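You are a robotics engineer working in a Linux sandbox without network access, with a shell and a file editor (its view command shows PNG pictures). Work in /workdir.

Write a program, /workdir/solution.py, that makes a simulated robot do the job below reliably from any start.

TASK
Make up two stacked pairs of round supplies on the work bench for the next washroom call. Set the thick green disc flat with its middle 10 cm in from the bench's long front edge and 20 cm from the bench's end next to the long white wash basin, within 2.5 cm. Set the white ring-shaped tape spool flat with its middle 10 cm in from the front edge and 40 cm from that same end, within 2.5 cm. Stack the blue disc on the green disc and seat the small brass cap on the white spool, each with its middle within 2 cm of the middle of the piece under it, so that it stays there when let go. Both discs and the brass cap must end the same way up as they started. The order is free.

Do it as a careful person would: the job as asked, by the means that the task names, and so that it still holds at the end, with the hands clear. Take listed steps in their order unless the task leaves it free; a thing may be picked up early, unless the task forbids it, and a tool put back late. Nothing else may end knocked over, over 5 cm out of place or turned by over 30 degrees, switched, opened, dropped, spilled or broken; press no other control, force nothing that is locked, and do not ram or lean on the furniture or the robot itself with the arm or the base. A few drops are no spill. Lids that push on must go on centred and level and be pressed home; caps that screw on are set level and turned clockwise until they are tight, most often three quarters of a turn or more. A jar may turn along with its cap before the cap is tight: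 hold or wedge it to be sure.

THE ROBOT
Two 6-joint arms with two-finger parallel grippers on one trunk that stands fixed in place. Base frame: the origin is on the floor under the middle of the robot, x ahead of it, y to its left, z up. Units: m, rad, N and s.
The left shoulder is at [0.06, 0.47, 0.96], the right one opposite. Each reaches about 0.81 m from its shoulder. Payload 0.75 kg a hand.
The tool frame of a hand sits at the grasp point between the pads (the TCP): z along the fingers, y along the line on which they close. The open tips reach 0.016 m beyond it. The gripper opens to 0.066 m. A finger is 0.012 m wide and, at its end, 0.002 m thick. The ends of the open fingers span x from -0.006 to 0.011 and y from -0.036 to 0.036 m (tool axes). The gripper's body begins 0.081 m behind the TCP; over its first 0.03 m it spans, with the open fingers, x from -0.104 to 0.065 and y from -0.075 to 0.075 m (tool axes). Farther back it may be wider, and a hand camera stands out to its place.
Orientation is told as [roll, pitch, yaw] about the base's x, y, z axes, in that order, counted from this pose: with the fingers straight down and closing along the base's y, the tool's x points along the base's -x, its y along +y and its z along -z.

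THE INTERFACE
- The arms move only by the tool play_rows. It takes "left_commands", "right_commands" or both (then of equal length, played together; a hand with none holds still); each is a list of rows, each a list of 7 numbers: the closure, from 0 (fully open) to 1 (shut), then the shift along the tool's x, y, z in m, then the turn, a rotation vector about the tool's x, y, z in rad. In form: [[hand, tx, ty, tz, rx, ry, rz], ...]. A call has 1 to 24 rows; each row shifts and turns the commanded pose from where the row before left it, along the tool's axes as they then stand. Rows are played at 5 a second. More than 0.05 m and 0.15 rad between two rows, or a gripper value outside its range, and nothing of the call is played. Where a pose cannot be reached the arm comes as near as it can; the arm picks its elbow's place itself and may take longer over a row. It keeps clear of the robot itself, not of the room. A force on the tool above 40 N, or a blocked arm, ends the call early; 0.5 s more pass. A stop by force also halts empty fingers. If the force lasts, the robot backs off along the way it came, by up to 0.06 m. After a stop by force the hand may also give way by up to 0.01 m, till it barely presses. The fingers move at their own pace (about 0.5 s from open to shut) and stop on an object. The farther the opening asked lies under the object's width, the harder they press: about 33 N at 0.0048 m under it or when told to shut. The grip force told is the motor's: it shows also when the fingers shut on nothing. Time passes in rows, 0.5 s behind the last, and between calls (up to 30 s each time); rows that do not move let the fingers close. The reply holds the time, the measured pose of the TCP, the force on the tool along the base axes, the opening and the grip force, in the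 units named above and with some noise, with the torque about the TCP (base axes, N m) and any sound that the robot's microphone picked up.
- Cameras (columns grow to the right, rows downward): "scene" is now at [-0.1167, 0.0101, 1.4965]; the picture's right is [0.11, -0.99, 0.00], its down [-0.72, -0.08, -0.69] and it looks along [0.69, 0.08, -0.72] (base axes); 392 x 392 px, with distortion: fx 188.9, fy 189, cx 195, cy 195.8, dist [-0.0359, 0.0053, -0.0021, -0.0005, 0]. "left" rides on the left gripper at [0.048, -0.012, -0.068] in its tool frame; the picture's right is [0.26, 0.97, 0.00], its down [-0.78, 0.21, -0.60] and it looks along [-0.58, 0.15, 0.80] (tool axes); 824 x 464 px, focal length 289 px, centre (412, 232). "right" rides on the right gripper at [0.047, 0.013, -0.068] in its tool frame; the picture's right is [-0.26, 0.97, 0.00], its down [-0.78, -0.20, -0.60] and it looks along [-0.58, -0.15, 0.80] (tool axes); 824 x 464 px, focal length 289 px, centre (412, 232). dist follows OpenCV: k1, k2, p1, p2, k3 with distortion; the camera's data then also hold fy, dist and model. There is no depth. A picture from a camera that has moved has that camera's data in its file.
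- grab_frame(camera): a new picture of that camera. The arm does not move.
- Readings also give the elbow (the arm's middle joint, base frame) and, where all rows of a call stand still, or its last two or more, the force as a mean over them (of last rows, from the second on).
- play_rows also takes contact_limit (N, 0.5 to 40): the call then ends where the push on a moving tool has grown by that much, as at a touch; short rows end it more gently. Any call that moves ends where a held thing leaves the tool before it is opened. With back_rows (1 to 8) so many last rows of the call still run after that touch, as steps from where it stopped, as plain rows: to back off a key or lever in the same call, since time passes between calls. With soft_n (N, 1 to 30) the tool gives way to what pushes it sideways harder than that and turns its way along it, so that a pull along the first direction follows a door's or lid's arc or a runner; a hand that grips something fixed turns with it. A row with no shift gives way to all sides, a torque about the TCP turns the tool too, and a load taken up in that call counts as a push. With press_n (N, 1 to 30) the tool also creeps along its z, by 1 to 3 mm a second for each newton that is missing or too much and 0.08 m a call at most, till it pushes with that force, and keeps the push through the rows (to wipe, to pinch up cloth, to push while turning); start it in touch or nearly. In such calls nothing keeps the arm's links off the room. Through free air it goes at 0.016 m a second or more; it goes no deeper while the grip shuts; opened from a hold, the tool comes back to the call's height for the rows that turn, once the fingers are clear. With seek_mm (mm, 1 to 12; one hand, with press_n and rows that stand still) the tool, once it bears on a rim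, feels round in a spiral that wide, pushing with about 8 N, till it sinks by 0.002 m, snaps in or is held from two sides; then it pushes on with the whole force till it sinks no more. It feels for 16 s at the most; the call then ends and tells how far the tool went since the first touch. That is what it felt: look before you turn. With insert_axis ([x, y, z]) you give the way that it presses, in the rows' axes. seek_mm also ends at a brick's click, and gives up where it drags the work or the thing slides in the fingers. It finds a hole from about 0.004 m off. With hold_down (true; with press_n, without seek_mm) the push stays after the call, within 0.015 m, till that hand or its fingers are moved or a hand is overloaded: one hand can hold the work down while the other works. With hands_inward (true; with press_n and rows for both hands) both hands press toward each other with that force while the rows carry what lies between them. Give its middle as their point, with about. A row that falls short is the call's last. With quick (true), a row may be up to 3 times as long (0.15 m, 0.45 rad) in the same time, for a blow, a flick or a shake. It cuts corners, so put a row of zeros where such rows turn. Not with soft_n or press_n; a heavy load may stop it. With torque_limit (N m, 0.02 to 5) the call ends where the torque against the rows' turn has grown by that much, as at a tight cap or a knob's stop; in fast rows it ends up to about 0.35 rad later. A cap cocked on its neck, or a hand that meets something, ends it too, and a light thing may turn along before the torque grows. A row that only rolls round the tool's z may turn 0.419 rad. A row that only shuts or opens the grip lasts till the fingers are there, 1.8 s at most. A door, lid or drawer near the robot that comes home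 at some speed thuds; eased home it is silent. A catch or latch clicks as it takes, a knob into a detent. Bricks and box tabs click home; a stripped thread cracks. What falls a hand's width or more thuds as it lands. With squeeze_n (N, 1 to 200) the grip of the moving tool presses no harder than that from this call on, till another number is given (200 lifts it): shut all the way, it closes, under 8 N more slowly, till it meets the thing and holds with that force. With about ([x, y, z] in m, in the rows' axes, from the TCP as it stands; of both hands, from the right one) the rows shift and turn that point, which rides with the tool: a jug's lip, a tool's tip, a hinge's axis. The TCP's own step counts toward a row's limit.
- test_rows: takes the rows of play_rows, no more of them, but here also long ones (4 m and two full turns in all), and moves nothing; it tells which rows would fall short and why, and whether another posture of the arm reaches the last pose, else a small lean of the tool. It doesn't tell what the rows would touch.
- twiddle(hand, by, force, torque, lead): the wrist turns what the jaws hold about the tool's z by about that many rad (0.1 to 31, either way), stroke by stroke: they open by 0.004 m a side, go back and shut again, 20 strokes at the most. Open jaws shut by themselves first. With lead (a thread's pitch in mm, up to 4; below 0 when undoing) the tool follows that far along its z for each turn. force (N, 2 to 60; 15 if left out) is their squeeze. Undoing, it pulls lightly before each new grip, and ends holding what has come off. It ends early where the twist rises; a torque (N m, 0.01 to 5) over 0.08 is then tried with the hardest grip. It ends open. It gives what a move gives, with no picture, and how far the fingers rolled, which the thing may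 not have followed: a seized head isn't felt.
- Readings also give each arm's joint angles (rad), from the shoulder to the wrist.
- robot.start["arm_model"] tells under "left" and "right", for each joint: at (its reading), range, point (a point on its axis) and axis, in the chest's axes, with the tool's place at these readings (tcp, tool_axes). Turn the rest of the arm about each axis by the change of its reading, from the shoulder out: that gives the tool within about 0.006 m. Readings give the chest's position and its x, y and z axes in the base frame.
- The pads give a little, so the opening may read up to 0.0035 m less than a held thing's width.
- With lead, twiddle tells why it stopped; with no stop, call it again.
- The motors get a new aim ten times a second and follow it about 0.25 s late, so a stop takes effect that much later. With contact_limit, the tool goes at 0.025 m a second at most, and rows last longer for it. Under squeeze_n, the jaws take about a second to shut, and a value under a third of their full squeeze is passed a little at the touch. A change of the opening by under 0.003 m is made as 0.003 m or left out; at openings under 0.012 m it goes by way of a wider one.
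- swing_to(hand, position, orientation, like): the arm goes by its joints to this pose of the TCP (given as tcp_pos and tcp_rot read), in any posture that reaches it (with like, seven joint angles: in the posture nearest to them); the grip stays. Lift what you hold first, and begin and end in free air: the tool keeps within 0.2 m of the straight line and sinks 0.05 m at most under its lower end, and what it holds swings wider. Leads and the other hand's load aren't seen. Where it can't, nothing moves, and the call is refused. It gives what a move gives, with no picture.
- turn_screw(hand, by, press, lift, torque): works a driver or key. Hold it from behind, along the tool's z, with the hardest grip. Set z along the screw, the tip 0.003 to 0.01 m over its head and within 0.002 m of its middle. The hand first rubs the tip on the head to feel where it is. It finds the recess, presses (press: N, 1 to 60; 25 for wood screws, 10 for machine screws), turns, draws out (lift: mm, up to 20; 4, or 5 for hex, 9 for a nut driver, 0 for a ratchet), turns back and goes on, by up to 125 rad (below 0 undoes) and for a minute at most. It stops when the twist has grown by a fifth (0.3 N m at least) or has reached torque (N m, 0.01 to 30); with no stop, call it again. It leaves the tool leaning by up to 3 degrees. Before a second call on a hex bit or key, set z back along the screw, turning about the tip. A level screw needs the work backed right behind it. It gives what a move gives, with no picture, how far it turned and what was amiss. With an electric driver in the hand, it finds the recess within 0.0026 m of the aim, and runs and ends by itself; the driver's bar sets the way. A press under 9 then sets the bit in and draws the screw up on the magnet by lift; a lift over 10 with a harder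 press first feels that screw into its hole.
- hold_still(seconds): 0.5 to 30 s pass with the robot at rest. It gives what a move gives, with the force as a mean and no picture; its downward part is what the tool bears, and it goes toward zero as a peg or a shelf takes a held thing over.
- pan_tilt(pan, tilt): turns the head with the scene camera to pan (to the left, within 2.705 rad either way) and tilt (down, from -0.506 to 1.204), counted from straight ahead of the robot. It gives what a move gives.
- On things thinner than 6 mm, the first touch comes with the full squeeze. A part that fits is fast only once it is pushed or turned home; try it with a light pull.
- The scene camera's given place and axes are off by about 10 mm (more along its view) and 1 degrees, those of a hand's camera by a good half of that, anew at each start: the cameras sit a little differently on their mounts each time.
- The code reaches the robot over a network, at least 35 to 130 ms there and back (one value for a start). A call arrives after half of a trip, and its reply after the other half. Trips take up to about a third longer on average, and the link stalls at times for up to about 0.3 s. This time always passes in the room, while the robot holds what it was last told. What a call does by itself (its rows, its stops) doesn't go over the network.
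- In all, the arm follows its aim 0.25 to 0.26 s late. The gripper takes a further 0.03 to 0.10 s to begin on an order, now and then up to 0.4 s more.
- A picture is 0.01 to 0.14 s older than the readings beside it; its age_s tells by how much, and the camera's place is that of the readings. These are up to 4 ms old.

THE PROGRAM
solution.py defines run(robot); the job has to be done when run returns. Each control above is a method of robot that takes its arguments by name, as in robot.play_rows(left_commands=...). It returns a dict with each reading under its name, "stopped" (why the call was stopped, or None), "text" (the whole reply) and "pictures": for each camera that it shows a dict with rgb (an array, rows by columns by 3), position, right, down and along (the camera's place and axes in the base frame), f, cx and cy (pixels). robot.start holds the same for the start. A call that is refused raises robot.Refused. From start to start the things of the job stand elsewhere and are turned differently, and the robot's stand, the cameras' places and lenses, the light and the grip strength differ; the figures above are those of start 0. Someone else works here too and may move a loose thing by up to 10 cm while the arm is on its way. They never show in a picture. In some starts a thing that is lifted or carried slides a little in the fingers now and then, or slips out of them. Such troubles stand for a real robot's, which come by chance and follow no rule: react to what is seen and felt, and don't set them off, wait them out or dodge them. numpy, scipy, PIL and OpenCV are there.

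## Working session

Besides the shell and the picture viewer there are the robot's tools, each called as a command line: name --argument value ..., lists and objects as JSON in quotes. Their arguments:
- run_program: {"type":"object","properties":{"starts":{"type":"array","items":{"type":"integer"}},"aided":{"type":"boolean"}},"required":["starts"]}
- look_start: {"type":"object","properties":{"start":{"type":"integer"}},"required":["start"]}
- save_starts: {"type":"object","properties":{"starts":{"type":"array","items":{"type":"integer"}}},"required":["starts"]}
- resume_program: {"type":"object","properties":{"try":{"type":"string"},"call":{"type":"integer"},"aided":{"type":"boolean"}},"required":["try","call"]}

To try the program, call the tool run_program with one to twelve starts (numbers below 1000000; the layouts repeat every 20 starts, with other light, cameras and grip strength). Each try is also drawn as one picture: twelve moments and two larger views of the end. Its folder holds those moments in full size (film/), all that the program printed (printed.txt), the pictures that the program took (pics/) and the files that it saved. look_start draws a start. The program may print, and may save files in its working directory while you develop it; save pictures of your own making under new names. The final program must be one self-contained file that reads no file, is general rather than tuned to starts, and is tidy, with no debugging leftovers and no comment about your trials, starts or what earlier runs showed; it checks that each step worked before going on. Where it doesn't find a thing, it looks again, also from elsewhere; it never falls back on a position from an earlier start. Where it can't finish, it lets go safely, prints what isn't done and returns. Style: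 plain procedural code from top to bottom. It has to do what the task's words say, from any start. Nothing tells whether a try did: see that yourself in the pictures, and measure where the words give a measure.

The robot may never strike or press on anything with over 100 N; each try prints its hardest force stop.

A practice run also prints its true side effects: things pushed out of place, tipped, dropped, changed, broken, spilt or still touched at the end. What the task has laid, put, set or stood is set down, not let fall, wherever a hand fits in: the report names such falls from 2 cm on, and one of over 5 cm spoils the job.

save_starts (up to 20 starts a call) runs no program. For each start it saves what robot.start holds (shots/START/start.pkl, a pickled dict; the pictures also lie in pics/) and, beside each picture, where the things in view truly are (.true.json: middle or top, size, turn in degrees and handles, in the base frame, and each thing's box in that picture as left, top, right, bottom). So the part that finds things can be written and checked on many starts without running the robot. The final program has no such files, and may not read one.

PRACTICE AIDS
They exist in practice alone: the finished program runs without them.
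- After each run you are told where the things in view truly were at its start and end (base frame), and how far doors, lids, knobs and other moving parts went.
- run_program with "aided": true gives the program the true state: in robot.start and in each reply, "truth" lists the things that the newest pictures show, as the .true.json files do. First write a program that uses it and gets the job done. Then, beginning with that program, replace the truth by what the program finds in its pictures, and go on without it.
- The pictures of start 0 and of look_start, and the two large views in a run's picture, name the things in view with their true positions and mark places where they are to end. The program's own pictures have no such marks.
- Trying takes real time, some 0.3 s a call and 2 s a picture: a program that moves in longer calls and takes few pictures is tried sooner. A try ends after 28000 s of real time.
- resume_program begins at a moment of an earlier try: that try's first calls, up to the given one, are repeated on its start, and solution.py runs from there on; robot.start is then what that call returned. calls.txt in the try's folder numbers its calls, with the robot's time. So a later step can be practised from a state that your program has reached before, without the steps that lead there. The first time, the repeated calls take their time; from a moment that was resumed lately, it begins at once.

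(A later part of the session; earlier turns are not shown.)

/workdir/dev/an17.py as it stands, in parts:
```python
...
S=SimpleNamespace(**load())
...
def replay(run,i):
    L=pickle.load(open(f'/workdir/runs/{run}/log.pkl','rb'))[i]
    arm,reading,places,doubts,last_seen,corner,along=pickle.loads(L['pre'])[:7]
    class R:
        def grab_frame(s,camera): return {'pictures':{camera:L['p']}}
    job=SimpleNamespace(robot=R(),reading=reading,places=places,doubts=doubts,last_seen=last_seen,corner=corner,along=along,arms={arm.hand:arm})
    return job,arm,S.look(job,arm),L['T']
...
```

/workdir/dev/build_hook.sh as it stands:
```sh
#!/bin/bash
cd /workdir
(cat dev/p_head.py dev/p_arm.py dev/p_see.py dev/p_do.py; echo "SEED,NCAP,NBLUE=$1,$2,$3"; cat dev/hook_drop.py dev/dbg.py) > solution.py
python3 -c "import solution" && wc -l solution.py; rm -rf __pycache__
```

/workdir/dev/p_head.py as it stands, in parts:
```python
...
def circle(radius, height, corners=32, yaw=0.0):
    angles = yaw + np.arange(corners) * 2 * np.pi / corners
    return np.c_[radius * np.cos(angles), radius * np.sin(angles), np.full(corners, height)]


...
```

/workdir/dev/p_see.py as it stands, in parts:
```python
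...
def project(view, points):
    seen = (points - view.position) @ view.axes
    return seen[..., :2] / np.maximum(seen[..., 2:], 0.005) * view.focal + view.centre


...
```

```bash
cd /workdir; for s in 2 12 14 15 16; do echo == $s; grep -E "^(PRINT|TIPPED|RIGHTING|PLAN)|STOP" runs/020_start$s/trace.txt | cut -c1-220; done
```

```text
== 2
PLAN ('spool', 'left', array([581.6, 207. , 861.4]), array([604.3,  41.5, 861. ]), None, 'tilt 40 yaw -27 -38 cost 2.8')
PLAN ('cap', 'left', array([562.7,  89.1, 861.8]), array([603.5,  40.3, 881.2]), 'spool', 'tilt 40 yaw -37 -38 cost 2.8')
PRINT DROP cap [ -6.8 -23.5   0. ]
PRINT Note: the brass cap slipped out of the left hand.
TIPPED? cap [593.3   5.1 868.2] ['2/-28 0.92', '5/133 0.96', '3/118 0.77'] 23.2s truth [([0.589, 0.0, 0.869], 0, 129.0)]
PLAN ('cap', 'right', array([592.5,   1.3, 863.1]), array([548. , -37.6, 861. ]), None, 'tilt 45 yaw 72 42 cost 8.0')
PLAN ('spool', 'left', array([602.1,  32. , 866.1]), array([604.3,  41.5, 861. ]), None, 'tilt 40 yaw -39 -38 cost 2.8')
PLAN ('spool', 'left', array([612.9,  54.5, 866.9]), array([604.3,  41.5, 861. ]), None, 'tilt 40 yaw -37 -38 cost 2.7')
PLAN ('cap', 'left', array([549.8, -29.8, 864.5]), array([606.8,  41.5, 881.2]), 'spool', 'tilt 40 yaw -46 -38 cost 3.3')
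PRINT DROP cap [  9.1 -24.    0. ]
PRINT Note: the brass cap slipped out of the left hand.
TIPPED? cap [659.1 -17.4 869.6] ['179/22 1.00', '178/-75 0.97', '179/-9 0.99'] 15.7s truth [([0.652, -0.021, 0.869], 180, -68.0)]
PRINT Note: the brass cap has tipped.
RIGHTING None
TIPPED? cap [655.7 -20.  872.6] ['179/23 0.91', '176/-8 0.96', '178/14 0.93'] 18.7s truth [([0.652, -0.021, 0.869], 180, -68.0)]
PRINT Note: the brass cap has tipped.
RIGHTING ('right', 'up', 'tilt 55 yaw 34', 'down', 'tilt 5 yaw 21', array([ 563.9, -277.9,  865.1]), 'cost 32.3', 'lean after 132')
TIPPED? cap [ 571.6 -271.4  873.5] ['96/-159 0.94', '96/-157 0.92', '95/-158 0.89'] 17.6s truth [([0.567, -0.271, 0.871], 96, -72.0)]
PRINT Note: the brass cap has tipped.
RIGHTING ('right', 'up', 'tilt 35 yaw 22', 'down', 'tilt 25 yaw -38', array([ 603.9, -278.5,  865.1]), 'cost 26.1', 'lean after 86')
TIPPED? cap [ 606.2 -272.7  873.3] ['100/140 0.85', '101/139 0.87', '95/141 0.95'] 10.0s truth [([0.601, -0.273, 0.871], 97, -132.0)]
PRINT Note: the brass cap has tipped.
RIGHTING ('right', 'up', 'tilt 15 yaw 50', 'down', 'tilt 35 yaw -7', array([ 544. , -277.5,  865.1]), 'cost 17.9', 'lean after 98')
TIPPED? cap [ 554.  -271.   873.7] ['99/83 0.86', '98/84 0.89', '94/86 0.93'] 14.3s truth [([0.549, -0.27, 0.871], 96, 171.0)]
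PRINT Note: the brass cap has tipped.
RIGHTING ('right', 'up', 'tilt -5 yaw 84', 'down', 'tilt 55 yaw -27', array([ 586. , -158.2,  865.1]), 'cost 14.1', 'lean after 37')
PRINT Note: the brass cap is not upright.
PLAN ('cap', 'right', array([ 578.8, -153.9,  859.4]), array([606.7,  34.2, 880.1]), 'spool', 'tilt 45 yaw 61 43 cost 10.9')
PLAN None
PRINT Both stacks are in place.
== 12
PLAN ('spool', 'left', array([564.1, 353.3, 861.7]), array([607. ,  90.1, 862.9]), None, 'tilt 30 yaw -13 -35 cost 1.2')
PLAN ('cap', 'left', array([576. , 195.6, 858.8]), array([609.2,  88.8, 874.9]), 'spool', 'tilt 35 yaw -28 -35 cost 1.6')
PRINT DROP cap [ -7.3 -20.4   0. ]
PRINT Note: the brass cap slipped out of the left hand.
TIPPED? cap [619.5  11.1 873.9] ['178/13 0.98', '177/-43 0.72', '178/-71 0.92'] 9.4s truth [([0.613, 0.015, 0.869], 180, -154.0)]
PRINT Note: the brass cap has tipped.
RIGHTING ('left', 'up', 'tilt 55 yaw -9', 'down', 'tilt -15 yaw 51', array([556. , 410.8, 859.6]), 'cost 27.5', 'lean after 112')
PRINT Note: the fingers missed the brass cap.
TIPPED? cap [670.   62.9 873.9] ['177/-17 0.97', '169/5 0.63', '178/-21 0.97'] 13.3s truth [([0.663, 0.065, 0.869], 180, -154.0)]
PRINT Note: the brass cap has tipped.
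RIGHTING ('left', 'up', 'tilt 45 yaw -32', 'down', 'tilt -5 yaw -7', array([556. , 410.8, 859.6]), 'cost 35.3', 'lean after 135')
TIPPED? cap [572.7 409.3 877.7] ['97/172 0.99', '96/171 0.99', '97/172 0.99'] 14.1s truth [([0.567, 0.412, 0.871], 96, -102.0)]
PRINT Note: the brass cap has tipped.
RIGHTING ('left', 'up', 'tilt 45 yaw -23', 'down', 'tilt -15 yaw -69', array([555.5, 370.8, 859.6]), 'cost 16.0', 'lean after 39')
PLAN ('cap', 'left', array([553.3, 358. , 856.9]), array([610.1,  88.4, 875.3]), 'spool', 'tilt 35 yaw -13 -35 cost 1.8')
PRINT DROP cap [-17.5  20.4   0. ]
PRINT Note: the brass cap slipped out of the left hand.
PLAN ('cap', 'left', array([558.4, 154.4, 856.2]), array([603.3,  85.8, 872. ]), 'spool', 'tilt 35 yaw -32 -35 cost 1.6')
  364.8 move l [599.5  88.5 910.4]  err [-10.8  14.9   0.4] elb 1.08 j4 -0.0 j5 0.77 F [-5.5, 2.9, -2.0] op 0.0 STOP stopped in row 9 (left hand): the held thing left the tool; the comman 
PRINT Note: the brass cap slipped out of the left hand.
PLAN ('cap', 'left', array([583.9, 109.3, 855.7]), array([604.1,  85.5, 871.8]), 'spool', 'tilt 35 yaw -50 -35 cost 2.6')
PLAN None
TIPPED? cap [612.6  88.8 890.6] ['5/-163 0.89', '5/90 0.71', '1/81 0.91'] 17.2s truth [([0.61, 0.091, 0.884], 0, -153.0)]
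PRINT Both stacks are in place.
== 14
PLAN ('spool', 'left', array([540.9, 263. , 862.9]), array([601. ,  86.7, 862.3]), None, 'tilt 30 yaw -23 -35 cost 0.8')
PLAN ('cap', 'left', array([537.2, 191.8, 864.5]), array([606.3,  82.2, 881.2]), 'spool', 'tilt 30 yaw -30 -35 cost 1.4')
PLAN ('cap', 'left', array([545.5, 139.5, 864.9]), array([606.3,  82.2, 881.2]), 'spool', 'tilt 30 yaw -34 -35 cost 1.3')
PRINT DROP cap [-23.9   0.4   0. ]
PRINT Note: the brass cap slipped out of the left hand.
TIPPED? cap [528.7  64.3 870.4] ['88/19 0.89', '97/15 0.91'] 11.1s truth [([0.523, 0.069, 0.871], 96, 109.0)]
PRINT Note: the brass cap has tipped.
RIGHTING ('left', 'up', 'tilt 25 yaw -73', 'down', 'tilt 35 yaw -36', array([545.7, 406.6, 864.7]), 'cost 16.0', 'lean after 92')
TIPPED? cap [543.3 406.  871.6] ['98/52 0.98', '98/50 0.93', '98/49 0.85'] 22.9s truth [([0.545, 0.402, 0.871], 96, 147.0)]
PRINT Note: the brass cap has tipped.
RIGHTING ('left', 'up', 'tilt -15 yaw 50', 'down', 'tilt 55 yaw 52', array([565.6, 426.7, 864.7]), 'cost 9.0', 'lean after 28')
PLAN ('spool', 'left', array([608.5,  82.6, 869.9]), array([601. ,  86.7, 862.3]), None, 'tilt 30 yaw -35 -35 cost 0.9')
PLAN ('cap', 'left', array([580.2, 420. , 866.4]), array([602.6,  83.6, 881.3]), 'spool', 'tilt 30 yaw -5 -35 cost 1.0')
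PRINT DROP cap [22.5 -9.   0. ]
PRINT Note: the brass cap slipped out of the left hand.
TIPPED? cap [671.   44.1 869.4] ['177/-31 0.98', '172/-3 0.95', '179/-41 0.99'] 13.0s truth [([0.667, 0.042, 0.869], 180, 12.0)]
PRINT Note: the brass cap has tipped.
RIGHTING ('left', 'up', 'tilt 45 yaw -43', 'down', 'tilt -5 yaw -7', array([545.7, 406.6, 864.4]), 'cost 34.3', 'lean after 133')
TIPPED? cap [538.8 408.7 871.2] ['95/173 0.92', '96/171 0.98', '96/172 0.96'] 18.4s truth [([0.541, 0.404, 0.871], 96, 78.0)]
PRINT Note: the brass cap has tipped.
RIGHTING ('left', 'up', 'tilt -5 yaw -8', 'down', 'tilt -15 yaw 45', array([545.7, 366.6, 864.4]), 'cost 18.1', 'lean after 86')
TIPPED? cap [539.8 367.3 871.4] ['96/-134 0.95', '106/-130 0.84', '106/-131 0.92'] 14.2s truth [([0.541, 0.363, 0.871], 97, 131.0)]
PRINT Note: the brass cap has tipped.
RIGHTING ('left', 'up', 'tilt 55 yaw 48', 'down', 'tilt -15 yaw -34', array([545.6, 426.6, 864.4]), 'cost 10.0', 'lean after 33')
PLAN ('cap', 'left', array([546.6, 437.3, 866.9]), array([604.3,  83.3, 884.5]), 'spool', 'tilt 30 yaw -4 -35 cost 0.9')
PLAN None
TIPPED? cap [604.1  84.  884.7] ['8/-173 0.87', '25/154 0.86', '5/120 0.86'] 15.1s truth [([0.602, 0.081, 0.884], 0, 64.0)]
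PRINT Both stacks are in place.
== 15
PLAN ('spool', 'left', array([555.2, 330. , 864.8]), array([606.7,  85.1, 863.4]), None, 'tilt 30 yaw -16 -35 cost 1.6')
PLAN ('cap', 'left', array([547.5, 161.8, 860.1]), array([608.5,  83.9, 876.1]), 'spool', 'tilt 35 yaw -32 -35 cost 1.6')
PRINT DROP cap [-12.6  20.6   0. ]
PRINT Note: the brass cap slipped out of the left hand.
TIPPED? cap [552.8 117.  874.3] ['98/104 0.86', '99/103 0.80'] 14.4s truth [([0.546, 0.119, 0.871], 96, -163.0)]
PRINT Note: the brass cap has tipped.
RIGHTING ('left', 'up', 'tilt 55 yaw -76', 'down', 'tilt -15 yaw -62', array([556.4, 425.8, 860.5]), 'cost 9.7', 'lean after 29')
PLAN ('cap', 'left', array([551.7, 424.5, 857.8]), array([604.3,  82.1, 873. ]), 'spool', 'tilt 35 yaw -5 -35 cost 1.6')
PRINT DROP cap [-20.8   4.7   0. ]
PRINT Note: the brass cap slipped out of the left hand.
TIPPED? cap [575.8 102.9 877.7] ['98/-144 0.91', '100/-144 0.88', '98/-146 0.90'] 13.4s truth [([0.567, 0.105, 0.871], 96, -53.0)]
PRINT Note: the brass cap has tipped.
RIGHTING ('left', 'up', 'tilt 25 yaw -40', 'down', 'tilt -5 yaw 24', array([556.4, 425.8, 860.9]), 'cost 18.3', 'lean after 90')
  265.9 move l [567.5 104.6 907.9]  err [-0.3  0.7 -5.5] elb 0.99 j4 -0.0 j5 0.98 F [-1.9, 0.4, 0.5] op 0.0 STOP stopped in row 5 (left hand): the held thing left the tool; the comman 
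PRINT Note: the brass cap slipped out of the left hand.
TIPPED? cap [572.3  99.1 877.1] ['94/-136 0.86', '109/-126 0.87', '97/-136 0.93'] 17.1s truth [([0.567, 0.102, 0.871], 96, -41.0)]
PRINT Note: the brass cap has tipped.
RIGHTING ('left', 'up', 'tilt 25 yaw -28', 'down', 'tilt -5 yaw 24', array([556.4, 425.8, 860.9]), 'cost 18.1', 'lean after 91')
TIPPED? cap [555.5 419.4 873.7] ['101/-55 0.93', '98/-58 0.92', '99/-59 0.95'] 13.2s truth [([0.546, 0.419, 0.871], 96, 34.0)]
PRINT Note: the brass cap has tipped.
RIGHTING ('left', 'up', 'tilt -15 yaw -57', 'down', 'tilt 55 yaw -67', array([555.9, 385.8, 860.9]), 'cost 9.3', 'lean after 29')
  384.4 move l [551.4 413.6 903.1]  err [ 0.3  1.  -1.2] elb 1.08 j4 -0.2 j5 1.57 F [0.6, 0.0, 0.5] op 0.0 STOP stopped in row 5 (left hand): the held thing left the tool; the comman 
PRINT Note: the brass cap slipped out of the left hand.
TIPPED? cap [550.9 427.2 874.2] ['93/-62 0.93', '98/-54 0.89', '97/-55 0.94'] 11.6s truth [([0.541, 0.427, 0.871], 96, 37.0)]
PRINT Note: the brass cap has tipped.
RIGHTING ('left', 'up', 'tilt -15 yaw -57', 'down', 'tilt 55 yaw -67', array([555.9, 385.8, 860.9]), 'cost 8.0', 'lean after 26')
PLAN ('cap', 'left', array([558.4, 392.8, 857.6]), array([613.3,  86.8, 876.3]), 'spool', 'tilt 35 yaw -9 -35 cost 1.7')
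PLAN None
PRINT Both stacks are in place.
== 16
PLAN ('spool', 'left', array([555.2, 204. , 860.2]), array([603.1,  91.5, 861.8]), None, 'tilt 30 yaw -28 -35 cost 1.1')
PLAN ('cap', 'left', array([560. , 149. , 859.3]), array([606.1,  89.8, 875.7]), 'spool', 'tilt 35 yaw -33 -35 cost 1.5')
PRINT DROP cap [ 0.8 -1.5  0. ]
PRINT Note: the brass cap slipped out of the left hand.
TIPPED? cap [543.  116.7 869.9] ['97/-173 0.87', '99/-170 0.85'] 14.0s truth [([0.536, 0.109, 0.871], 96, -87.0)]
PRINT Note: the brass cap has tipped.
RIGHTING ('left', 'up', 'tilt 55 yaw 9', 'down', 'tilt -15 yaw -64', array([548. , 411.5, 859.6]), 'cost 9.8', 'lean after 28')
PLAN ('cap', 'left', array([556.6, 407.3, 861.7]), array([604.5,  86. , 877.7]), 'spool', 'tilt 30 yaw -7 -35 cost 1.4')
PRINT DROP cap [1.2 0.1 0. ]
PRINT Note: the brass cap slipped out of the left hand.
PLAN None
PRINT Both stacks are in place.
```

```bash
cd /workdir; dev/build_hook.sh 2 0 2
```

```text
1367 solution.py
```

run_program --starts '[0,1,3,5,9,12]' --aided true

```text
start 0: the program ran to its end; ended at 274 s after 174 calls; force stops 0; side effects: none; picture: runs/021_start0/film.png
truly, at the start (base frame, m): rim block middle [0.563, -0.231, 0.871], turned 148.0 degrees; thread tape spool middle [0.592, 0.421, 0.867], turned -105.0 degrees; cistern tablet middle [0.615, 0.074, 0.869], turned 67.0 degrees; brass stop end middle [0.582, 0.268, 0.869], turned 98.0 degrees
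truly, at the end (base frame, m): rim block middle [0.601, -0.061, 0.871], turned 160.0 degrees; thread tape spool middle [0.592, 0.421, 0.867], turned -105.0 degrees; cistern tablet middle [0.601, -0.061, 0.891], turned -71.0 degrees; brass stop end middle [0.582, 0.268, 0.869], turned 98.0 degrees
truly, parts that move: kitchen scale tare button slides from 0 (shut) to 2 (open) mm: -0 at the start, -0 to -0 on the way, -0 at the end; floor cleaner trigger turns from 0 (shut) to 20 (open) degrees: -0 at the start, -0 to -0 on the way, -0 at the end; glass cleaner trigger turns from 0 (shut) to 20 (open) degrees: -0 at the start, -0 to -0 on the way, -0 at the end
DROP blue [ 29.6 -17.5   0. ]
Note: the blue disc slipped out of the right hand.
DROP blue [-25.5 -24.3   0. ]
Note: the blue disc slipped out of the right hand.
Both stacks are in place.

start 1: the program ran to its end; ended at 442 s after 285 calls; force stops 4, the hardest at 40 N; side effects: tablet0 tipped; picture: runs/021_start1/film.png
truly, at the start (base frame, m): rim block middle [0.635, -0.219, 0.871], turned 86.0 degrees; thread tape spool middle [0.578, 0.376, 0.867], turned -173.0 degrees; cistern tablet middle [0.603, -0.042, 0.869], turned -118.0 degrees; brass stop end middle [0.603, 0.239, 0.869], turned 93.0 degrees
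truly, at the end (base frame, m): rim block middle [0.604, -0.113, 0.871], turned 95.0 degrees; thread tape spool middle [0.578, 0.376, 0.867], turned -173.0 degrees; cistern tablet middle [0.604, -0.113, 0.891], turned -124.0 degrees; brass stop end middle [0.603, 0.239, 0.869], turned 93.0 degrees
truly, parts that move: floor cleaner trigger turns from 0 (shut) to 20 (open) degrees: -0 at the start, -0 to -0 on the way, -0 at the end; kitchen scale tare button slides from 0 (shut) to 2 (open) mm: -0 at the start, -0 to -0 on the way, -0 at the end; glass cleaner trigger turns from 0 (shut) to 20 (open) degrees: -0 at the start, -0 to -0 on the way, -0 at the end; sprayer relief button slides from 0 (shut) to 4 (open) mm: -0 at the start, -0 to -0 on the way, -0 at the end
Note: the blue disc slipped out of the left hand.
DROP blue [27.5  8.1  0. ]
Note: the blue disc slipped out of the right hand.
Note: the blue disc has tipped.
DROP blue [31.2 10.4  0. ]
Note: the blue disc slipped out of the right hand.
Note: the blue disc slipped out of the right hand.
Both stacks are in place.

start 3: the program ran to its end; ended at 358 s after 222 calls; force stops 0; side effects: tablet0 tipped; picture: runs/021_start3/film.png
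truly, at the start (base frame, m): rim block middle [0.645, -0.182, 0.871], turned 100.0 degrees; thread tape spool middle [0.553, 0.407, 0.867], turned 73.0 degrees; cistern tablet middle [0.6, 0.073, 0.869], turned 162.0 degrees; brass stop end middle [0.549, 0.272, 0.869], turned -47.0 degrees
truly, at the end (base frame, m): rim block middle [0.597, -0.061, 0.871], turned 112.0 degrees; thread tape spool middle [0.553, 0.407, 0.867], turned 73.0 degrees; cistern tablet middle [0.6, -0.059, 0.891], turned -75.0 degrees; brass stop end middle [0.549, 0.272, 0.869], turned -47.0 degrees
truly, parts that move: kitchen scale tare button slides from 0 (shut) to 2 (open) mm: -0 at the start, -0 to -0 on the way, -0 at the end; floor cleaner trigger turns from 0 (shut) to 20 (open) degrees: -0 at the start, -0 to -0 on the way, -0 at the end; glass cleaner trigger turns from 0 (shut) to 20 (open) degrees: -0 at the start, -0 to -0 on the way, -0 at the end
Note: the blue disc slipped out of the left hand.
DROP blue [27.8 -8.7  0. ]
Note: the blue disc slipped out of the right hand.
DROP blue [  0.2 -27.8   0. ]
Note: the blue disc slipped out of the right hand.
Note: the blue disc has tipped.
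Both stacks are in place.

start 5: the program ran to its end; ended at 197 s after 125 calls; force stops 0; side effects: none; picture: runs/021_start5/film.png
truly, at the start (base frame, m): rim block middle [0.687, -0.15, 0.871], turned 150.0 degrees; work bench top [0.877, 0.5, 0.86], turned -90.0 degrees; thread tape spool middle [0.584, 0.247, 0.867], turned 134.0 degrees; cistern tablet middle [0.53, 0.001, 0.869], turned 7.0 degrees; brass stop end middle [0.565, 0.164, 0.869], turned 52.0 degrees
truly, at the end (base frame, m): rim block middle [0.612, -0.118, 0.871], turned 155.0 degrees; thread tape spool middle [0.584, 0.247, 0.867], turned 134.0 degrees; cistern tablet middle [0.615, -0.117, 0.891], turned 117.0 degrees; brass stop end middle [0.565, 0.164, 0.869], turned 52.0 degrees
truly, parts that move: floor cleaner trigger turns from 0 (shut) to 20 (open) degrees: -0 at the start, -0 to -0 on the way, -0 at the end; kitchen scale tare button slides from 0 (shut) to 2 (open) mm: -0 at the start, -0 to -0 on the way, -0 at the end; glass cleaner trigger turns from 0 (shut) to 20 (open) degrees: -0 at the start, -0 to -0 on the way, -0 at the end; sprayer relief button slides from 0 (shut) to 4 (open) mm: -0 at the start, -0 to -0 on the way, -0 at the end
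DROP blue [-30.7  14.8   0. ]
Note: the blue disc slipped out of the right hand.
DROP blue [-17.7 -25.7   0. ]
Note: the blue disc slipped out of the right hand.
Both stacks are in place.

start 9: the program ran to its end; ended at 348 s after 209 calls; force stops 0; side effects: tablet0 tipped; picture: runs/021_start9/film.png
truly, at the start (base frame, m): rim block middle [0.602, -0.168, 0.871], turned 151.0 degrees; thread tape spool middle [0.562, 0.294, 0.867], turned 74.0 degrees; cistern tablet middle [0.664, 0.03, 0.869], turned 115.0 degrees; brass stop end middle [0.56, 0.229, 0.869], turned -51.0 degrees
truly, at the end (base frame, m): rim block middle [0.603, -0.061, 0.871], turned 172.0 degrees; thread tape spool middle [0.562, 0.294, 0.867], turned 74.0 degrees; cistern tablet middle [0.604, -0.059, 0.891], turned -134.0 degrees; brass stop end middle [0.56, 0.229, 0.869], turned -51.0 degrees
truly, parts that move: kitchen scale tare button slides from 0 (shut) to 2 (open) mm: -0 at the start, -0 to -0 on the way, -0 at the end; floor cleaner trigger turns from 0 (shut) to 20 (open) degrees: -0 at the start, -0 to -0 on the way, -0 at the end; glass cleaner trigger turns from 0 (shut) to 20 (open) degrees: -0 at the start, -0 to -0 on the way, -0 at the end; sprayer relief button slides from 0 (shut) to 4 (open) mm: -0 at the start, -0 to -0 on the way, -0 at the end
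DROP blue [23.4 19.9  0. ]
Note: the blue disc slipped out of the right hand.
DROP blue [-20.8  17.3   0. ]
Note: the blue disc slipped out of the right hand.
Note: the blue disc has tipped.
Both stacks are in place.

start 12: the program ran to its end; ended at 325 s after 205 calls; force stops 0; side effects: tablet0 tipped; picture: runs/021_start12/film.png
truly, at the start (base frame, m): rim block middle [0.533, -0.206, 0.871], turned -1.0 degrees; thread tape spool middle [0.557, 0.353, 0.867], turned 170.0 degrees; cistern tablet middle [0.601, -0.048, 0.869], turned -175.0 degrees; brass stop end middle [0.574, 0.202, 0.869], turned 150.0 degrees
truly, at the end (base frame, m): rim block middle [0.602, -0.109, 0.871], turned 3.0 degrees; thread tape spool middle [0.557, 0.353, 0.867], turned 170.0 degrees; cistern tablet middle [0.605, -0.107, 0.891], turned 159.0 degrees; brass stop end middle [0.574, 0.202, 0.869], turned 150.0 degrees
truly, parts that move: floor cleaner trigger turns from 0 (shut) to 20 (open) degrees: -0 at the start, -0 to -0 on the way, -0 at the end; kitchen scale tare button slides from 0 (shut) to 2 (open) mm: -0 at the start, -0 to -0 on the way, -0 at the end; glass cleaner trigger turns from 0 (shut) to 20 (open) degrees: -0 at the start, -0 to -0 on the way, -0 at the end
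Note: the blue disc slipped out of the right hand.
DROP blue [15.2 28.6  0. ]
Note: the blue disc slipped out of the right hand.
DROP blue [28.  -3.6  0. ]
Note: the blue disc slipped out of the right hand.
Note: the blue disc has tipped.
Both stacks are in place.
```

```bash
cd /workdir; for s in 0 1 3 5 9 12; do echo == $s; grep -E "^(PRINT|TIPPED|RIGHTING|PLAN)|STOP" runs/021_start$s/trace.txt | cut -c1-220; done
```

```text
== 0
PLAN ('green', 'right', array([ 564. , -232.7,  863. ]), array([604.3, -60.8, 864.1]), None, 'tilt 35 yaw 25 37 cost 2.0')
PLAN ('blue', 'left', array([617.3,  74.3, 861.9]), array([549.7,  59.4, 864.1]), None, 'tilt 35 yaw -35 -40 cost 2.0')
PLAN ('blue', 'right', array([549.5,  58.7, 868. ]), array([602.2, -59.5, 883.3]), 'green', 'tilt 45 yaw 47 37 cost 5.6')
PRINT DROP blue [ 29.6 -17.5   0. ]
PRINT Note: the blue disc slipped out of the right hand.
PLAN ('blue', 'right', array([ 679.6, -104.2,  864.7]), array([ 649. , -140.9,  864.1]), None, 'tilt 50 yaw 46 29 cost 7.1')
PLAN ('blue', 'right', array([ 647.6, -140.9,  863.1]), array([602.6, -58.4, 883.2]), 'green', 'tilt 35 yaw 29 37 cost 2.4')
PRINT DROP blue [-25.5 -24.3   0. ]
PRINT Note: the blue disc slipped out of the right hand.
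PLAN ('blue', 'right', array([ 541.3, -129.5,  864. ]), array([602.8, -62. , 885.2]), 'green', 'tilt 35 yaw 35 37 cost 2.3')
PLAN None
PRINT Both stacks are in place.
== 1
PLAN ('green', 'right', array([ 631.9, -223.5,  863.7]), array([ 605.1, -113.2,  863.3]), None, 'tilt 30 yaw 23 33 cost 0.7')
PLAN ('blue', 'left', array([607.3, -43.2, 857.6]), array([551.3, -32.3, 863.3]), None, 'tilt 50 yaw -43 -46 cost 10.2')
   90.7 move l [598.2 -31.2 909.4]  err [-2.  -0.5 -1.8] elb 0.62 j4 0.0 j5 0.66 F [10.5, -10.8, 2.4] op 0.0 STOP stopped in row 4 (left hand): the held thing left the tool; the comman 
PRINT Note: the blue disc slipped out of the left hand.
PLAN ('blue', 'right', array([595.3, -41.5, 859.2]), array([ 606.3, -113.6,  881. ]), 'green', 'tilt 40 yaw 9 33 cost 7.5')
PRINT DROP blue [27.5  8.1  0. ]
PRINT Note: the blue disc slipped out of the right hand.
TIPPED? blue [ 640.5 -105.2  879.2] ['45/8 0.93', '44/8 0.96', '43/10 0.74'] 1.3s truth [([0.637, -0.106, 0.881], 46, -89.0)]
PRINT Note: the blue disc has tipped.
RIGHTING ('right', 'up', 'tilt 35 yaw 8', 'down', 'tilt 55 yaw 12', array([571.3, -32.6, 857.9]), 'cost 9.1', 'lean after 24')
PLAN ('blue', 'right', array([568.7, -31.2, 859. ]), array([ 602.4, -114.7,  880.8]), 'green', 'tilt 35 yaw 41 33 cost 1.7')
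PRINT DROP blue [31.2 10.4  0. ]
PRINT Note: the blue disc slipped out of the right hand.
PLAN ('blue', 'right', array([693.2, -89.9, 859.5]), array([ 648.9, -193.8,  863.3]), None, 'tilt 45 yaw 46 25 cost 14.3')
  269.8 move r [ 641.1 -197.5  912. ]  err [38.2 92.4 -5.2] elb 0.56 j4 0.3 j5 0.84 F [-33.2, -15.5, -3.3] op 0.0424 STOP stopped in row 6 (right hand): the force on the tool passed its limit  
  270.9 move r [ 641.1 -197.5  912. ]  err [36.9 91.8  0.3] elb 0.59 j4 0.3 j5 0.83 F [-32.6, -15.3, -2.5] op 0.0424 STOP stopped in row 3 (right hand): the force on the tool passed its limit  
  272.0 move r [ 641.1 -197.5  912. ]  err [37.3 89.4  7.8] elb 0.64 j4 0.3 j5 0.80 F [-31.3, -14.6, -3.4] op 0.0424 STOP stopped in row 3 (right hand): the force on the tool passed its limit  
  273.2 move r [ 641.1 -197.5  912. ]  err [36.5 88.6 14.1] elb 0.65 j4 0.3 j5 0.79 F [-32.4, -15.2, -3.9] op 0.0424 STOP stopped in row 3 (right hand): the force on the tool passed its limit  
PLAN ('blue', 'right', array([ 649.6, -194.1,  858.1]), array([ 604.4, -111.4,  878.9]), 'green', 'tilt 30 yaw 25 33 cost 0.7')
  309.4 move r [ 600.2 -114.2  914. ]  err [  9.1 -17.8  -0.4] elb 0.95 j4 0.0 j5 0.92 F [9.9, 7.2, 2.3] op 0.0 STOP stopped in row 8 (right hand): the held thing left the tool; the comma 
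PRINT Note: the blue disc slipped out of the right hand.
PLAN ('blue', 'right', array([ 606.5, -151.6,  859.7]), array([ 568.9, -192.6,  863.3]), None, 'tilt 30 yaw 75 29 cost 2.9')
PLAN ('green', 'right', array([595.2, -98.1, 857.9]), array([ 605.1, -113.2,  863.3]), None, 'tilt 30 yaw 35 33 cost 0.7')
PLAN ('blue', 'right', array([ 569.8, -194.3,  858.9]), array([ 606.9, -114.7,  880.1]), 'green', 'tilt 30 yaw 28 33 cost 0.8')
PLAN None
PRINT Both stacks are in place.
== 3
PLAN ('green', 'right', array([ 645.2, -185.6,  864.8]), array([600.3, -61.8, 863.3]), None, 'tilt 35 yaw 26 37 cost 1.9')
PLAN ('blue', 'left', array([598.6,  73.9, 863.9]), array([545.6,  38.3, 863.3]), None, 'tilt 35 yaw -36 -42 cost 1.5')
   83.2 move l [596.3  76.9 900.5]  err [ 0.   0.3 -5.7] elb 0.93 j4 -0.0 j5 0.81 F [-4.6, 3.7, -1.1] op 0.009 STOP stopped in row 4 (left hand): the held thing left the tool; the comman 
PRINT Note: the blue disc slipped out of the left hand.
PLAN ('blue', 'left', array([601.3,  74.8, 858.9]), array([545.6,  38.3, 863.3]), None, 'tilt 35 yaw -36 -42 cost 1.5')
PLAN ('blue', 'right', array([546.7,  38.2, 859.8]), array([601.1, -63.5, 880.3]), 'green', 'tilt 40 yaw 46 37 cost 3.9')
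PRINT DROP blue [27.8 -8.7  0. ]
PRINT Note: the blue disc slipped out of the right hand.
PLAN ('blue', 'right', array([688.4, -99.2, 863.2]), array([ 645.1, -141.9,  863.3]), None, 'tilt 50 yaw 46 29 cost 8.5')
PLAN ('blue', 'right', array([ 646.5, -141. ,  862. ]), array([600.9, -62. , 883.8]), 'green', 'tilt 35 yaw 29 37 cost 2.3')
PRINT DROP blue [  0.2 -27.8   0. ]
PRINT Note: the blue disc slipped out of the right hand.
TIPPED? blue [598.3 -93.  883.7] ['48/-113 0.83', '61/-93 0.94', '62/-94 0.96'] 1.4s truth [([0.596, -0.096, 0.882], 118, -8.0)]
PRINT Note: the blue disc has tipped.
RIGHTING ('right', 'up', 'tilt 55 yaw 81', 'down', 'tilt 15 yaw 34', array([ 545.1, -141.7,  861. ]), 'cost 3.5', 'lean after 17')
PLAN ('blue', 'right', array([ 542.9, -143.8,  862.9]), array([600.6, -65.9, 885. ]), 'green', 'tilt 35 yaw 34 37 cost 2.1')
PLAN None
PRINT Both stacks are in place.
== 5
PLAN ('green', 'right', array([ 687.6, -150.1,  863.6]), array([ 606.8, -107.1,  864. ]), None, 'tilt 40 yaw 27 34 cost 3.2')
PLAN ('blue', 'right', array([533.1,   4.9, 865.2]), array([ 609.5, -108.1,  886.7]), 'green', 'tilt 30 yaw 45 33 cost 1.5')
PRINT DROP blue [-30.7  14.8   0. ]
PRINT Note: the blue disc slipped out of the right hand.
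PLAN ('blue', 'right', array([515.8, -76.9, 866.1]), array([ 607.2, -104.6,  887.7]), 'green', 'tilt 30 yaw 41 34 cost 0.7')
PRINT DROP blue [-17.7 -25.7   0. ]
PRINT Note: the blue disc slipped out of the right hand.
PLAN ('blue', 'right', array([ 534. , -168. ,  866.1]), array([ 608.9, -104.6,  887.9]), 'green', 'tilt 30 yaw 32 34 cost 0.8')
PLAN None
PRINT Both stacks are in place.
== 9
PLAN ('blue', 'left', array([655.1,  29.5, 865.9]), array([546.6,  41.7, 866.1]), None, 'tilt 45 yaw -37 -41 cost 7.7')
PLAN ('green', 'right', array([ 605. , -176.2,  863.8]), array([602.1, -58.1, 866.1]), None, 'tilt 35 yaw 28 37 cost 1.7')
PLAN ('green', 'right', array([ 687.4, -191.8,  867.7]), array([602.1, -58.1, 866.1]), None, 'tilt 35 yaw 24 37 cost 2.2')
PLAN ('blue', 'right', array([548.3,  48.2, 864.7]), array([604.3, -57.5, 887.8]), 'green', 'tilt 40 yaw 47 37 cost 4.2')
PRINT DROP blue [23.4 19.9  0. ]
PRINT Note: the blue disc slipped out of the right hand.
PLAN ('blue', 'left', array([677.4,  -0.9, 866.9]), array([546.7,  21.7, 866.1]), None, 'tilt 55 yaw -37 -13 cost 15.8')
PLAN ('blue', 'right', array([549. ,  20.3, 866.6]), array([602.7, -60.4, 888.7]), 'green', 'tilt 40 yaw 45 37 cost 2.7')
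PRINT DROP blue [-20.8  17.3   0. ]
PRINT Note: the blue disc slipped out of the right hand.
TIPPED? blue [569.3 -33.2 883.1] ['39/149 0.96', '38/154 0.97', '41/144 0.96'] 1.3s truth [([0.568, -0.04, 0.88], 141, 173.0)]
PRINT Note: the blue disc has tipped.
RIGHTING ('right', 'up', 'tilt 55 yaw -16', 'down', 'tilt 15 yaw 34', array([ 547.6, -138.3,  866.4]), 'cost 6.9', 'lean after 10')
PLAN ('blue', 'right', array([ 546.9, -139.3,  865.8]), array([600.9, -59.6, 887. ]), 'green', 'tilt 35 yaw 34 37 cost 1.9')
PLAN None
PRINT Both stacks are in place.
== 12
PLAN ('blue', 'right', array([607.2, -48. , 862.4]), array([550. , -28.9, 864.1]), None, 'tilt 40 yaw 38 42 cost 2.8')
   54.8 move r [546.8 -31.8 903.5]  err [-0.8 -2.9  0.5] elb 1.18 j4 0.1 j5 0.57 F [-3.5, -3.6, -1.4] op 0.0132 STOP stopped in row 6 (right hand): the held thing left the tool; the comma 
PRINT Note: the blue disc slipped out of the right hand.
PLAN ('green', 'right', array([ 535.3, -205.4,  864.4]), array([ 604.6, -109.2,  864.1]), None, 'tilt 30 yaw 29 34 cost 0.7')
PLAN ('blue', 'right', array([549.3, -32.2, 863.4]), array([ 606.2, -107.8,  886. ]), 'green', 'tilt 30 yaw 42 34 cost 1.0')
PRINT DROP blue [15.2 28.6  0. ]
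PRINT Note: the blue disc slipped out of the right hand.
PLAN ('blue', 'right', array([642.4, -26.5, 865.1]), array([550. , -28.9, 864.1]), None, 'tilt 40 yaw 37 42 cost 9.0')
PLAN ('blue', 'right', array([553.2, -26.5, 865.5]), array([ 604.3, -107.5,  888.3]), 'green', 'tilt 30 yaw 42 34 cost 1.3')
PRINT DROP blue [28.  -3.6  0. ]
PRINT Note: the blue disc slipped out of the right hand.
TIPPED? blue [ 640.  -114.6  886. ] ['50/-11 0.98', '50/-14 0.96', '41/-13 0.71'] 1.0s truth [([0.638, -0.117, 0.881], 130, 128.0)]
PRINT Note: the blue disc has tipped.
RIGHTING ('right', 'up', 'tilt 35 yaw 2', 'down', 'tilt 55 yaw 12', array([570. , -29. , 864.4]), 'cost 13.3', 'lean after 28')
PLAN ('blue', 'right', array([570.3, -27.8, 865.7]), array([ 603.5, -108.1,  887.4]), 'green', 'tilt 35 yaw 26 34 cost 2.0')
PLAN None
PRINT Both stacks are in place.
```

```bash
cd /workdir; cat dev/show.py; cat dev/lib.py; grep -n "TILT" runs/021_start12/trace.txt | cut -c1-200 | head -20
```

```text
import sys
sys.path.insert(0,'/workdir/dev')
from an17 import *
def tile(run,i,name,Z=4,H=50):
    job,arm,v,T=replay(run,i)
    pl=v.found[name].place if name in v.found else T[name]
    c=S.project(v,pl+S.UP*.008).astype(int)
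    def cut(im): return cv2.resize(cv2.copyMakeBorder(im,H+200,H+200,H+200,H+200,cv2.BORDER_CONSTANT)[c[1]+200:c[1]+200+2*H,c[0]+200:c[0]+200+2*H],None,fx=Z,fy=Z,interpolation=cv2.INTER_CUBIC)
    im=cut(v.picture['rgb'])
    m=cut(cv2.cvtColor(np.clip(v.maps[name]*(200 if name=='spool' else 400),0,255).astype(np.uint8),cv2.COLOR_GRAY2RGB))
    for n,f in v.found.items():
        for p in S.project(v,S.outline(v,n,f.shape,f.place,f.axes)[0]):
            q=(p-c+H+.5)*Z
            cv2.circle(m,(int(q[0]),int(q[1])),1,(255,0,255) if n=='cap' else (255,0,0),-1)
    cv2.putText(im,'%s %d'%(run,i),(3,14),0,.5,(255,255,0))
    return np.vstack([im,m])
if __name__=='__main__':
    name=sys.argv[1];H=int(sys.argv[2])
    ts=[tile(a.split(':')[0],int(a.split(':')[1]),name,max(1,200//H),H) for a in sys.argv[3:]]
    cv2.imwrite('/tmp/a.png',np.hstack(ts)[...,::-1])
import pickle,sys,time,glob,json
import numpy as np
def load(names=('p_head','p_arm','p_see')):
    g={}
    exec(''.join(open(f'/workdir/dev/{n}.py').read() for n in names),g)
    return g
NM={'rim block':'green','cistern tablet':'blue','thread tape spool':'spool','brass stop end':'cap'}
np.set_printoptions(precision=1,suppress=True,linewidth=220)
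93:        LOOK 21 l tw [-3.1  0.7  0.2] eye 1.00  TILT blue 180 [0.642, -0.025, 0.869] |cap [581 203 861][7 1 1] 0.97 d9 |spool [564 354 862][7 1 2] 0.99 d8 |green [ 610 -107  862][7 2 2] 0.96 d11
96:        LOOK 22 r tw [-1.5 -1.5  1.3] eye 1.00  TILT blue 180 [0.642, -0.025, 0.869] |cap [579 205 861][5 3 1] 0.94 d13 |green [ 605 -110  865][ 2 -1  5] 0.68 d9
98:        LOOK 23 r tw [-0.3 -1.7  0.9] eye 1.00  TILT blue 180 [0.642, -0.025, 0.869] |blue [645 -21 864][3 4 4] 0.97 d5 |green [ 605 -106  865][2 3 5] 0.83 d3
101:        LOOK 24 r tw [-1.  -2.   1.2] eye 1.00  TILT blue 180 [0.642, -0.025, 0.869] |cap [578 204 864][4 2 4] 0.68 d13 |blue [645 -23 865][3 2 5] 0.91 d5 |green [ 607 -107  864][4 2 4] 0.98 d3
103:        LOOK 25 r tw [-2.1 -1.2  0.8] eye 1.00  TILT blue 180 [0.642, -0.025, 0.869] |blue [642 -26 865][ 0 -1  5] 1.00 d4 |green [ 605 -110  865][ 2 -1  5] 0.95 d3
108:        LOOK 26 r tw [-1.4 -1.6  0.5] eye 1.00  TILT blue 180 [0.642, -0.025, 0.869] |cap [579 207 863][5 5 3] 1.00 d8 |blue [644 -24 865][2 1 5] 0.99 d4
111:        LOOK 27 r tw [-1.3 -1.5  0.7] eye 1.00  TILT blue 180 [0.642, -0.025, 0.869] |cap [578 206 864][4 4 4] 0.80 d9 |blue [644 -24 865][2 1 5] 0.98 d3
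114:        LOOK 28 r tw [-1.3 -1.7  0.7] eye 1.00  TILT blue 180 [0.642, -0.025, 0.869] |blue [644 -23 865][2 2 5] 0.98 d2
124:        LOOK 29 r tw [-1.1 -1.8  1. ] eye 1.00  TILT blue 180 [0.547, -0.03, 0.891] |blue [550 -28 887][3 2 5] 0.91 d1 |green [ 605 -107  865][2 2 5] 0.99 d3 held_at [ 6.2 -0.  22.8]
126:        LOOK 30 r tw [-1.2 -1.8  1. ] eye 1.00  TILT blue 180 [0.549, -0.029, 0.874] |blue [552 -28 870][3 1 5] 0.91 d1 |green [ 605 -107  865][2 2 5] 0.95 d3 held_at [ 6.4  0.  22.7]
133:        LOOK 31 r tw [-1.2 -1.8  0.9] eye 1.00  TILT blue 180 [0.551, -0.028, 0.869] |cap [578 206 864][4 4 4] 0.46 d14 |blue [553 -27 866][2 1 6] 0.98 d4 |green [ 604 -107  866][1 2 6] 0.99 d4
137:        LOOK 32 r tw [-1.  -1.7  1.1] eye 1.00  TILT blue 180 [0.551, -0.028, 0.869] |blue [553 -26 865][2 2 5] 0.98 d4 |green [ 604 -107  866][1 2 6] 0.98 d4
139:        LOOK 33 r tw [-1.1 -1.6  1. ] eye 1.00  TILT blue 180 [0.551, -0.028, 0.869] |blue [553 -26 865][2 2 5] 0.97 d3 |green [ 604 -107  865][1 2 5] 0.98 d3
141:        LOOK 34 r tw [-1.1 -1.6  1.1] eye 1.00  TILT blue 180 [0.551, -0.028, 0.869] |blue [554 -25 864][3 3 4] 0.98 d2 |green [ 605 -106  864][2 3 4] 0.86 d3
155:        LOOK 35 l tw [-3.   0.8  0.2] eye 1.00  TILT blue 130 [0.638, -0.117, 0.881] |cap [580 203 862][6 1 2] 0.95 d9 |spool [564 354 862][7 1 2] 0.99 d8 |green [ 608 -105  864][6 4 4] 0.94 d11
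158:        LOOK 36 r tw [-1.6 -1.4  1.3] eye 1.00  TILT blue 130 [0.638, -0.117, 0.881] |cap [579 204 862][5 2 2] 0.94 d13 |green [ 605 -110  865][ 3 -1  5] 0.56 d9
160:        LOOK 37 r tw [-0.4 -1.8  1. ] eye 1.00  TILT blue 130 [0.638, -0.117, 0.881] |green [ 605 -106  865][3 3 5] 0.80 d3
163:        LOOK 38 r tw [-1.1 -1.4  1.1] eye 1.00  TILT blue 130 [0.638, -0.117, 0.881] |green [ 605 -107  864][3 2 4] 0.81 d3
165:        LOOK 39 r tw [-2.1 -1.2  0.9] eye 1.00  TILT blue 130 [0.638, -0.117, 0.881] |green [ 603 -110  866][ 1 -1  6] 0.86 d3
200:        LOOK 40 r tw [-0.2 -1.9  1. ] eye 1.00  TILT blue 180 [0.569, -0.028, 0.869] |cap [578 215 862][ 4 13  2] 0.94 d13 |blue [572 -23 865][3 5 5] 0.95 d4
```

```bash
cd /workdir; grep -n "LOOK" runs/021_start12/trace.txt | sed -n 1,22p | cut -c1-170; cat dev/an17.py | head -30
```

```text
6:        LOOK 0 l tw [-3.2  0.7  0.2] eye 1.00  |cap [579 203 862][5 1 2] 0.97 d9 |blue [607 -46 862][6 2 2] 0.99 d11 |spool [563 353 862][6 0 2] 1.00 d8 |green [ 540 -2
10:        LOOK 1 r tw [-1.6 -1.4  1.2] eye 1.00  |cap [577 201 863][ 3 -1  3] 0.96 d13 |green [ 534 -206  866][1 0 6] 0.98 d6
14:        LOOK 2 l tw [-2.9  1.5  0.2] eye 1.00  |cap [580 201 861][ 6 -1  1] 0.93 d8 |blue [607 -48 862][6 0 2] 0.33 d10 |spool [563 351 862][ 6 -2  2] 1.00 d9 |green [
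18:        LOOK 3 r tw [-1.4 -1.2  1.4] eye 1.00  |green [ 535 -207  865][ 2 -1  5] 0.90 d7
23:        LOOK 4 r tw [-1.3 -1.6  0.7] eye 1.00  |cap [580 208 863][6 6 3] 0.97 d10 |blue [604 -47 865][3 1 5] 0.99 d3 |spool [561 348 866][ 4 -5  6] 0.97 d15
25:        LOOK 5 r tw [-1.3 -1.4  0.6] eye 1.00  |cap [579 207 864][5 5 4] 0.81 d11 |blue [604 -47 865][3 1 5] 0.99 d3
27:        LOOK 6 r tw [-1.2 -1.6  0.4] eye 1.00  |blue [604 -47 864][3 1 4] 0.94 d2
39:        LOOK 7 l tw [-3.1  0.9  0.2] eye 1.00  |cap [579 203 862][5 1 2] 0.91 d9 |blue [553 -32 861][7 1 1] 0.99 d10 |spool [563 353 862][6 0 2] 0.99 d8 |green [ 540 -
42:        LOOK 8 r tw [-1.6 -1.4  1.3] eye 1.00  |cap [578 204 861][4 2 1] 0.96 d13 |blue [548 -34 865][ 2 -1  5] 0.99 d8 |green [ 535 -206  865][2 0 5] 0.99 d7
44:        LOOK 9 r tw [-0.1 -2.1  1. ] eye 1.00  |cap [579 218 862][ 5 16  2] 0.98 d14 |blue [549 -29 865][3 4 5] 0.97 d4
47:        LOOK 10 r tw [-0.9 -1.5  1.2] eye 1.00  |blue [549 -31 865][3 2 5] 0.98 d4
49:        LOOK 11 r tw [-2.  -1.5  0.9] eye 1.00  |cap [578 203 863][4 1 3] 0.82 d9 |blue [547 -34 866][ 1 -1  6] 0.99 d4 |green [ 535 -205  864][2 1 4] 0.87 d5
53:        LOOK 12 r tw [-1.3 -1.4  1.2] eye 1.00  |blue [549 -32 863][3 1 3] 0.91 d7 |green [ 536 -205  864][3 1 4] 0.99 d4
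55:        LOOK 13 r tw [-1.3 -1.4  1.3] eye 1.00  |green [ 536 -205  864][3 1 4] 0.98 d3
57:        LOOK 14 r tw [-1.4 -1.4  1.2] eye 1.00  |green [ 536 -205  863][3 1 3] 0.96 d2
61:        LOOK 15 r tw [-1.2 -1.9  1.1] eye 1.00  |green [ 602 -108  880][3 2 4] 0.89 d1 |blue [550 -32 863][4 1 3] 0.86 d3 held_at [ 9.4 -0.2 22.6]
64:        LOOK 16 r tw [-1.1 -2.   1.7] eye 1.00  |green [ 605 -108  868][3 1 4] 0.89 d1 |blue [549 -32 863][3 1 3] 0.83 d3 held_at [ 9.4 -0.2 22.8]
71:        LOOK 17 r tw [-1.3 -1.7  1.3] eye 1.00  |cap [578 209 861][4 7 1] 0.93 d10 |blue [549 -32 863][3 1 3] 0.86 d4 |green [ 606 -108  864][3 1 4] 0.99 d3
75:        LOOK 18 r tw [-1.1 -1.7  1.1] eye 1.00  |blue [549 -31 865][3 2 5] 0.98 d4 |green [ 604 -107  866][1 2 6] 0.99 d4
77:        LOOK 19 r tw [-1.  -1.7  1.1] eye 1.00  |blue [549 -31 864][3 2 4] 0.98 d3 |green [ 605 -107  865][2 2 5] 0.96 d3
79:        LOOK 20 r tw [-1.  -1.7  1.1] eye 1.00  |blue [549 -31 864][3 2 4] 0.96 d2 |green [ 605 -107  865][2 2 5] 0.89 d3
93:        LOOK 21 l tw [-3.1  0.7  0.2] eye 1.00  TILT blue 180 [0.642, -0.025, 0.869] |cap [581 203 861][7 1 1] 0.97 d9 |spool [564 354 862][7 1 2] 0.99 d8 |green [ 610
import sys,pickle
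sys.path.insert(0,'/workdir/dev')
import numpy as np, cv2
from lib import load
from types import SimpleNamespace
S=SimpleNamespace(**load())
from types import SimpleNamespace
def replay(run,i):
    L=pickle.load(open(f'/workdir/runs/{run}/log.pkl','rb'))[i]
    arm,reading,places,doubts,last_seen,corner,along=pickle.loads(L['pre'])[:7]
    class R:
        def grab_frame(s,camera): return {'pictures':{camera:L['p']}}
    job=SimpleNamespace(robot=R(),reading=reading,places=places,doubts=doubts,last_seen=last_seen,corner=corner,along=along,arms={arm.hand:arm})
    return job,arm,S.look(job,arm),L['T']
def crop(v,name,Z=4,H=70):
    f=v.found[name];c=S.project(v,f.place+S.UP*.008).astype(int)
    im=cv2.copyMakeBorder(v.picture['rgb'],H,H,H,H,cv2.BORDER_CONSTANT)[c[1]:c[1]+2*H,c[0]:c[0]+2*H]
    im=cv2.resize(im,None,fx=Z,fy=Z,interpolation=cv2.INTER_CUBIC)
    for n,f in v.found.items():
        for p in S.project(v,S.outline(v,n,f.shape,f.place,f.axes)[0]):
            q=(p-c+H+.5)*Z
            cv2.circle(im,(int(q[0]),int(q[1])),1,(255,0,255) if n=='cap' else (0,255,255),-1)
    return im
if __name__=='__main__':
    ims=[]
    for run,idx in(('009_start8',(33,35,36,38)),('009_start11',(37,39,40,42))):
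        ims.append(np.hstack([crop(replay(run,i)[2],'cap',3,70) for i in idx]))
    cv2.imwrite('/tmp/a.png',np.vstack(ims)[...,::-1])
```

```bash
cd /workdir; cat > dev/faces.py <<'EOF'
import sys
sys.path.insert(0,'/workdir/dev')
from an17 import *
def tile(run,i,name,N=330):
    job,arm,v,T=replay(run,i)
    pl=v.found[name].place if name in v.found else T[name]
    px=S.project(v,pl+S.UP*.009+S.circle(.026,0));H=int(np.ptp(px,axis=0).max()*.6)
    c=S.project(v,pl+S.UP*.009).astype(int)
    im=cv2.copyMakeBorder(v.picture['rgb'],H+200,H+200,H+200,H+200,cv2.BORDER_CONSTANT)[c[1]+200:c[1]+200+2*H,c[0]+200:c[0]+200+2*H]
    im=cv2.resize(im,(N,N),interpolation=cv2.INTER_CUBIC)
    cv2.putText(im,'%s %d'%(run,i),(3,14),0,.5,(255,255,0))
    return im
if __name__=='__main__':
    name=sys.argv[1];W=int(sys.argv[2])
    ts=[tile(a.split(':')[0],int(a.split(':')[1]),name) for a in sys.argv[3:]]
    cv2.imwrite('/tmp/a.png',np.vstack([np.hstack(ts[i:i+W]) for i in range(0,len(ts),W)])[...,::-1])
EOF
R=021_start12; python3 dev/faces.py blue 4 $R:10 $R:18 $R:19 $R:20 $R:31 $R:32 $R:33 $R:34
```

```text
(no output)
```

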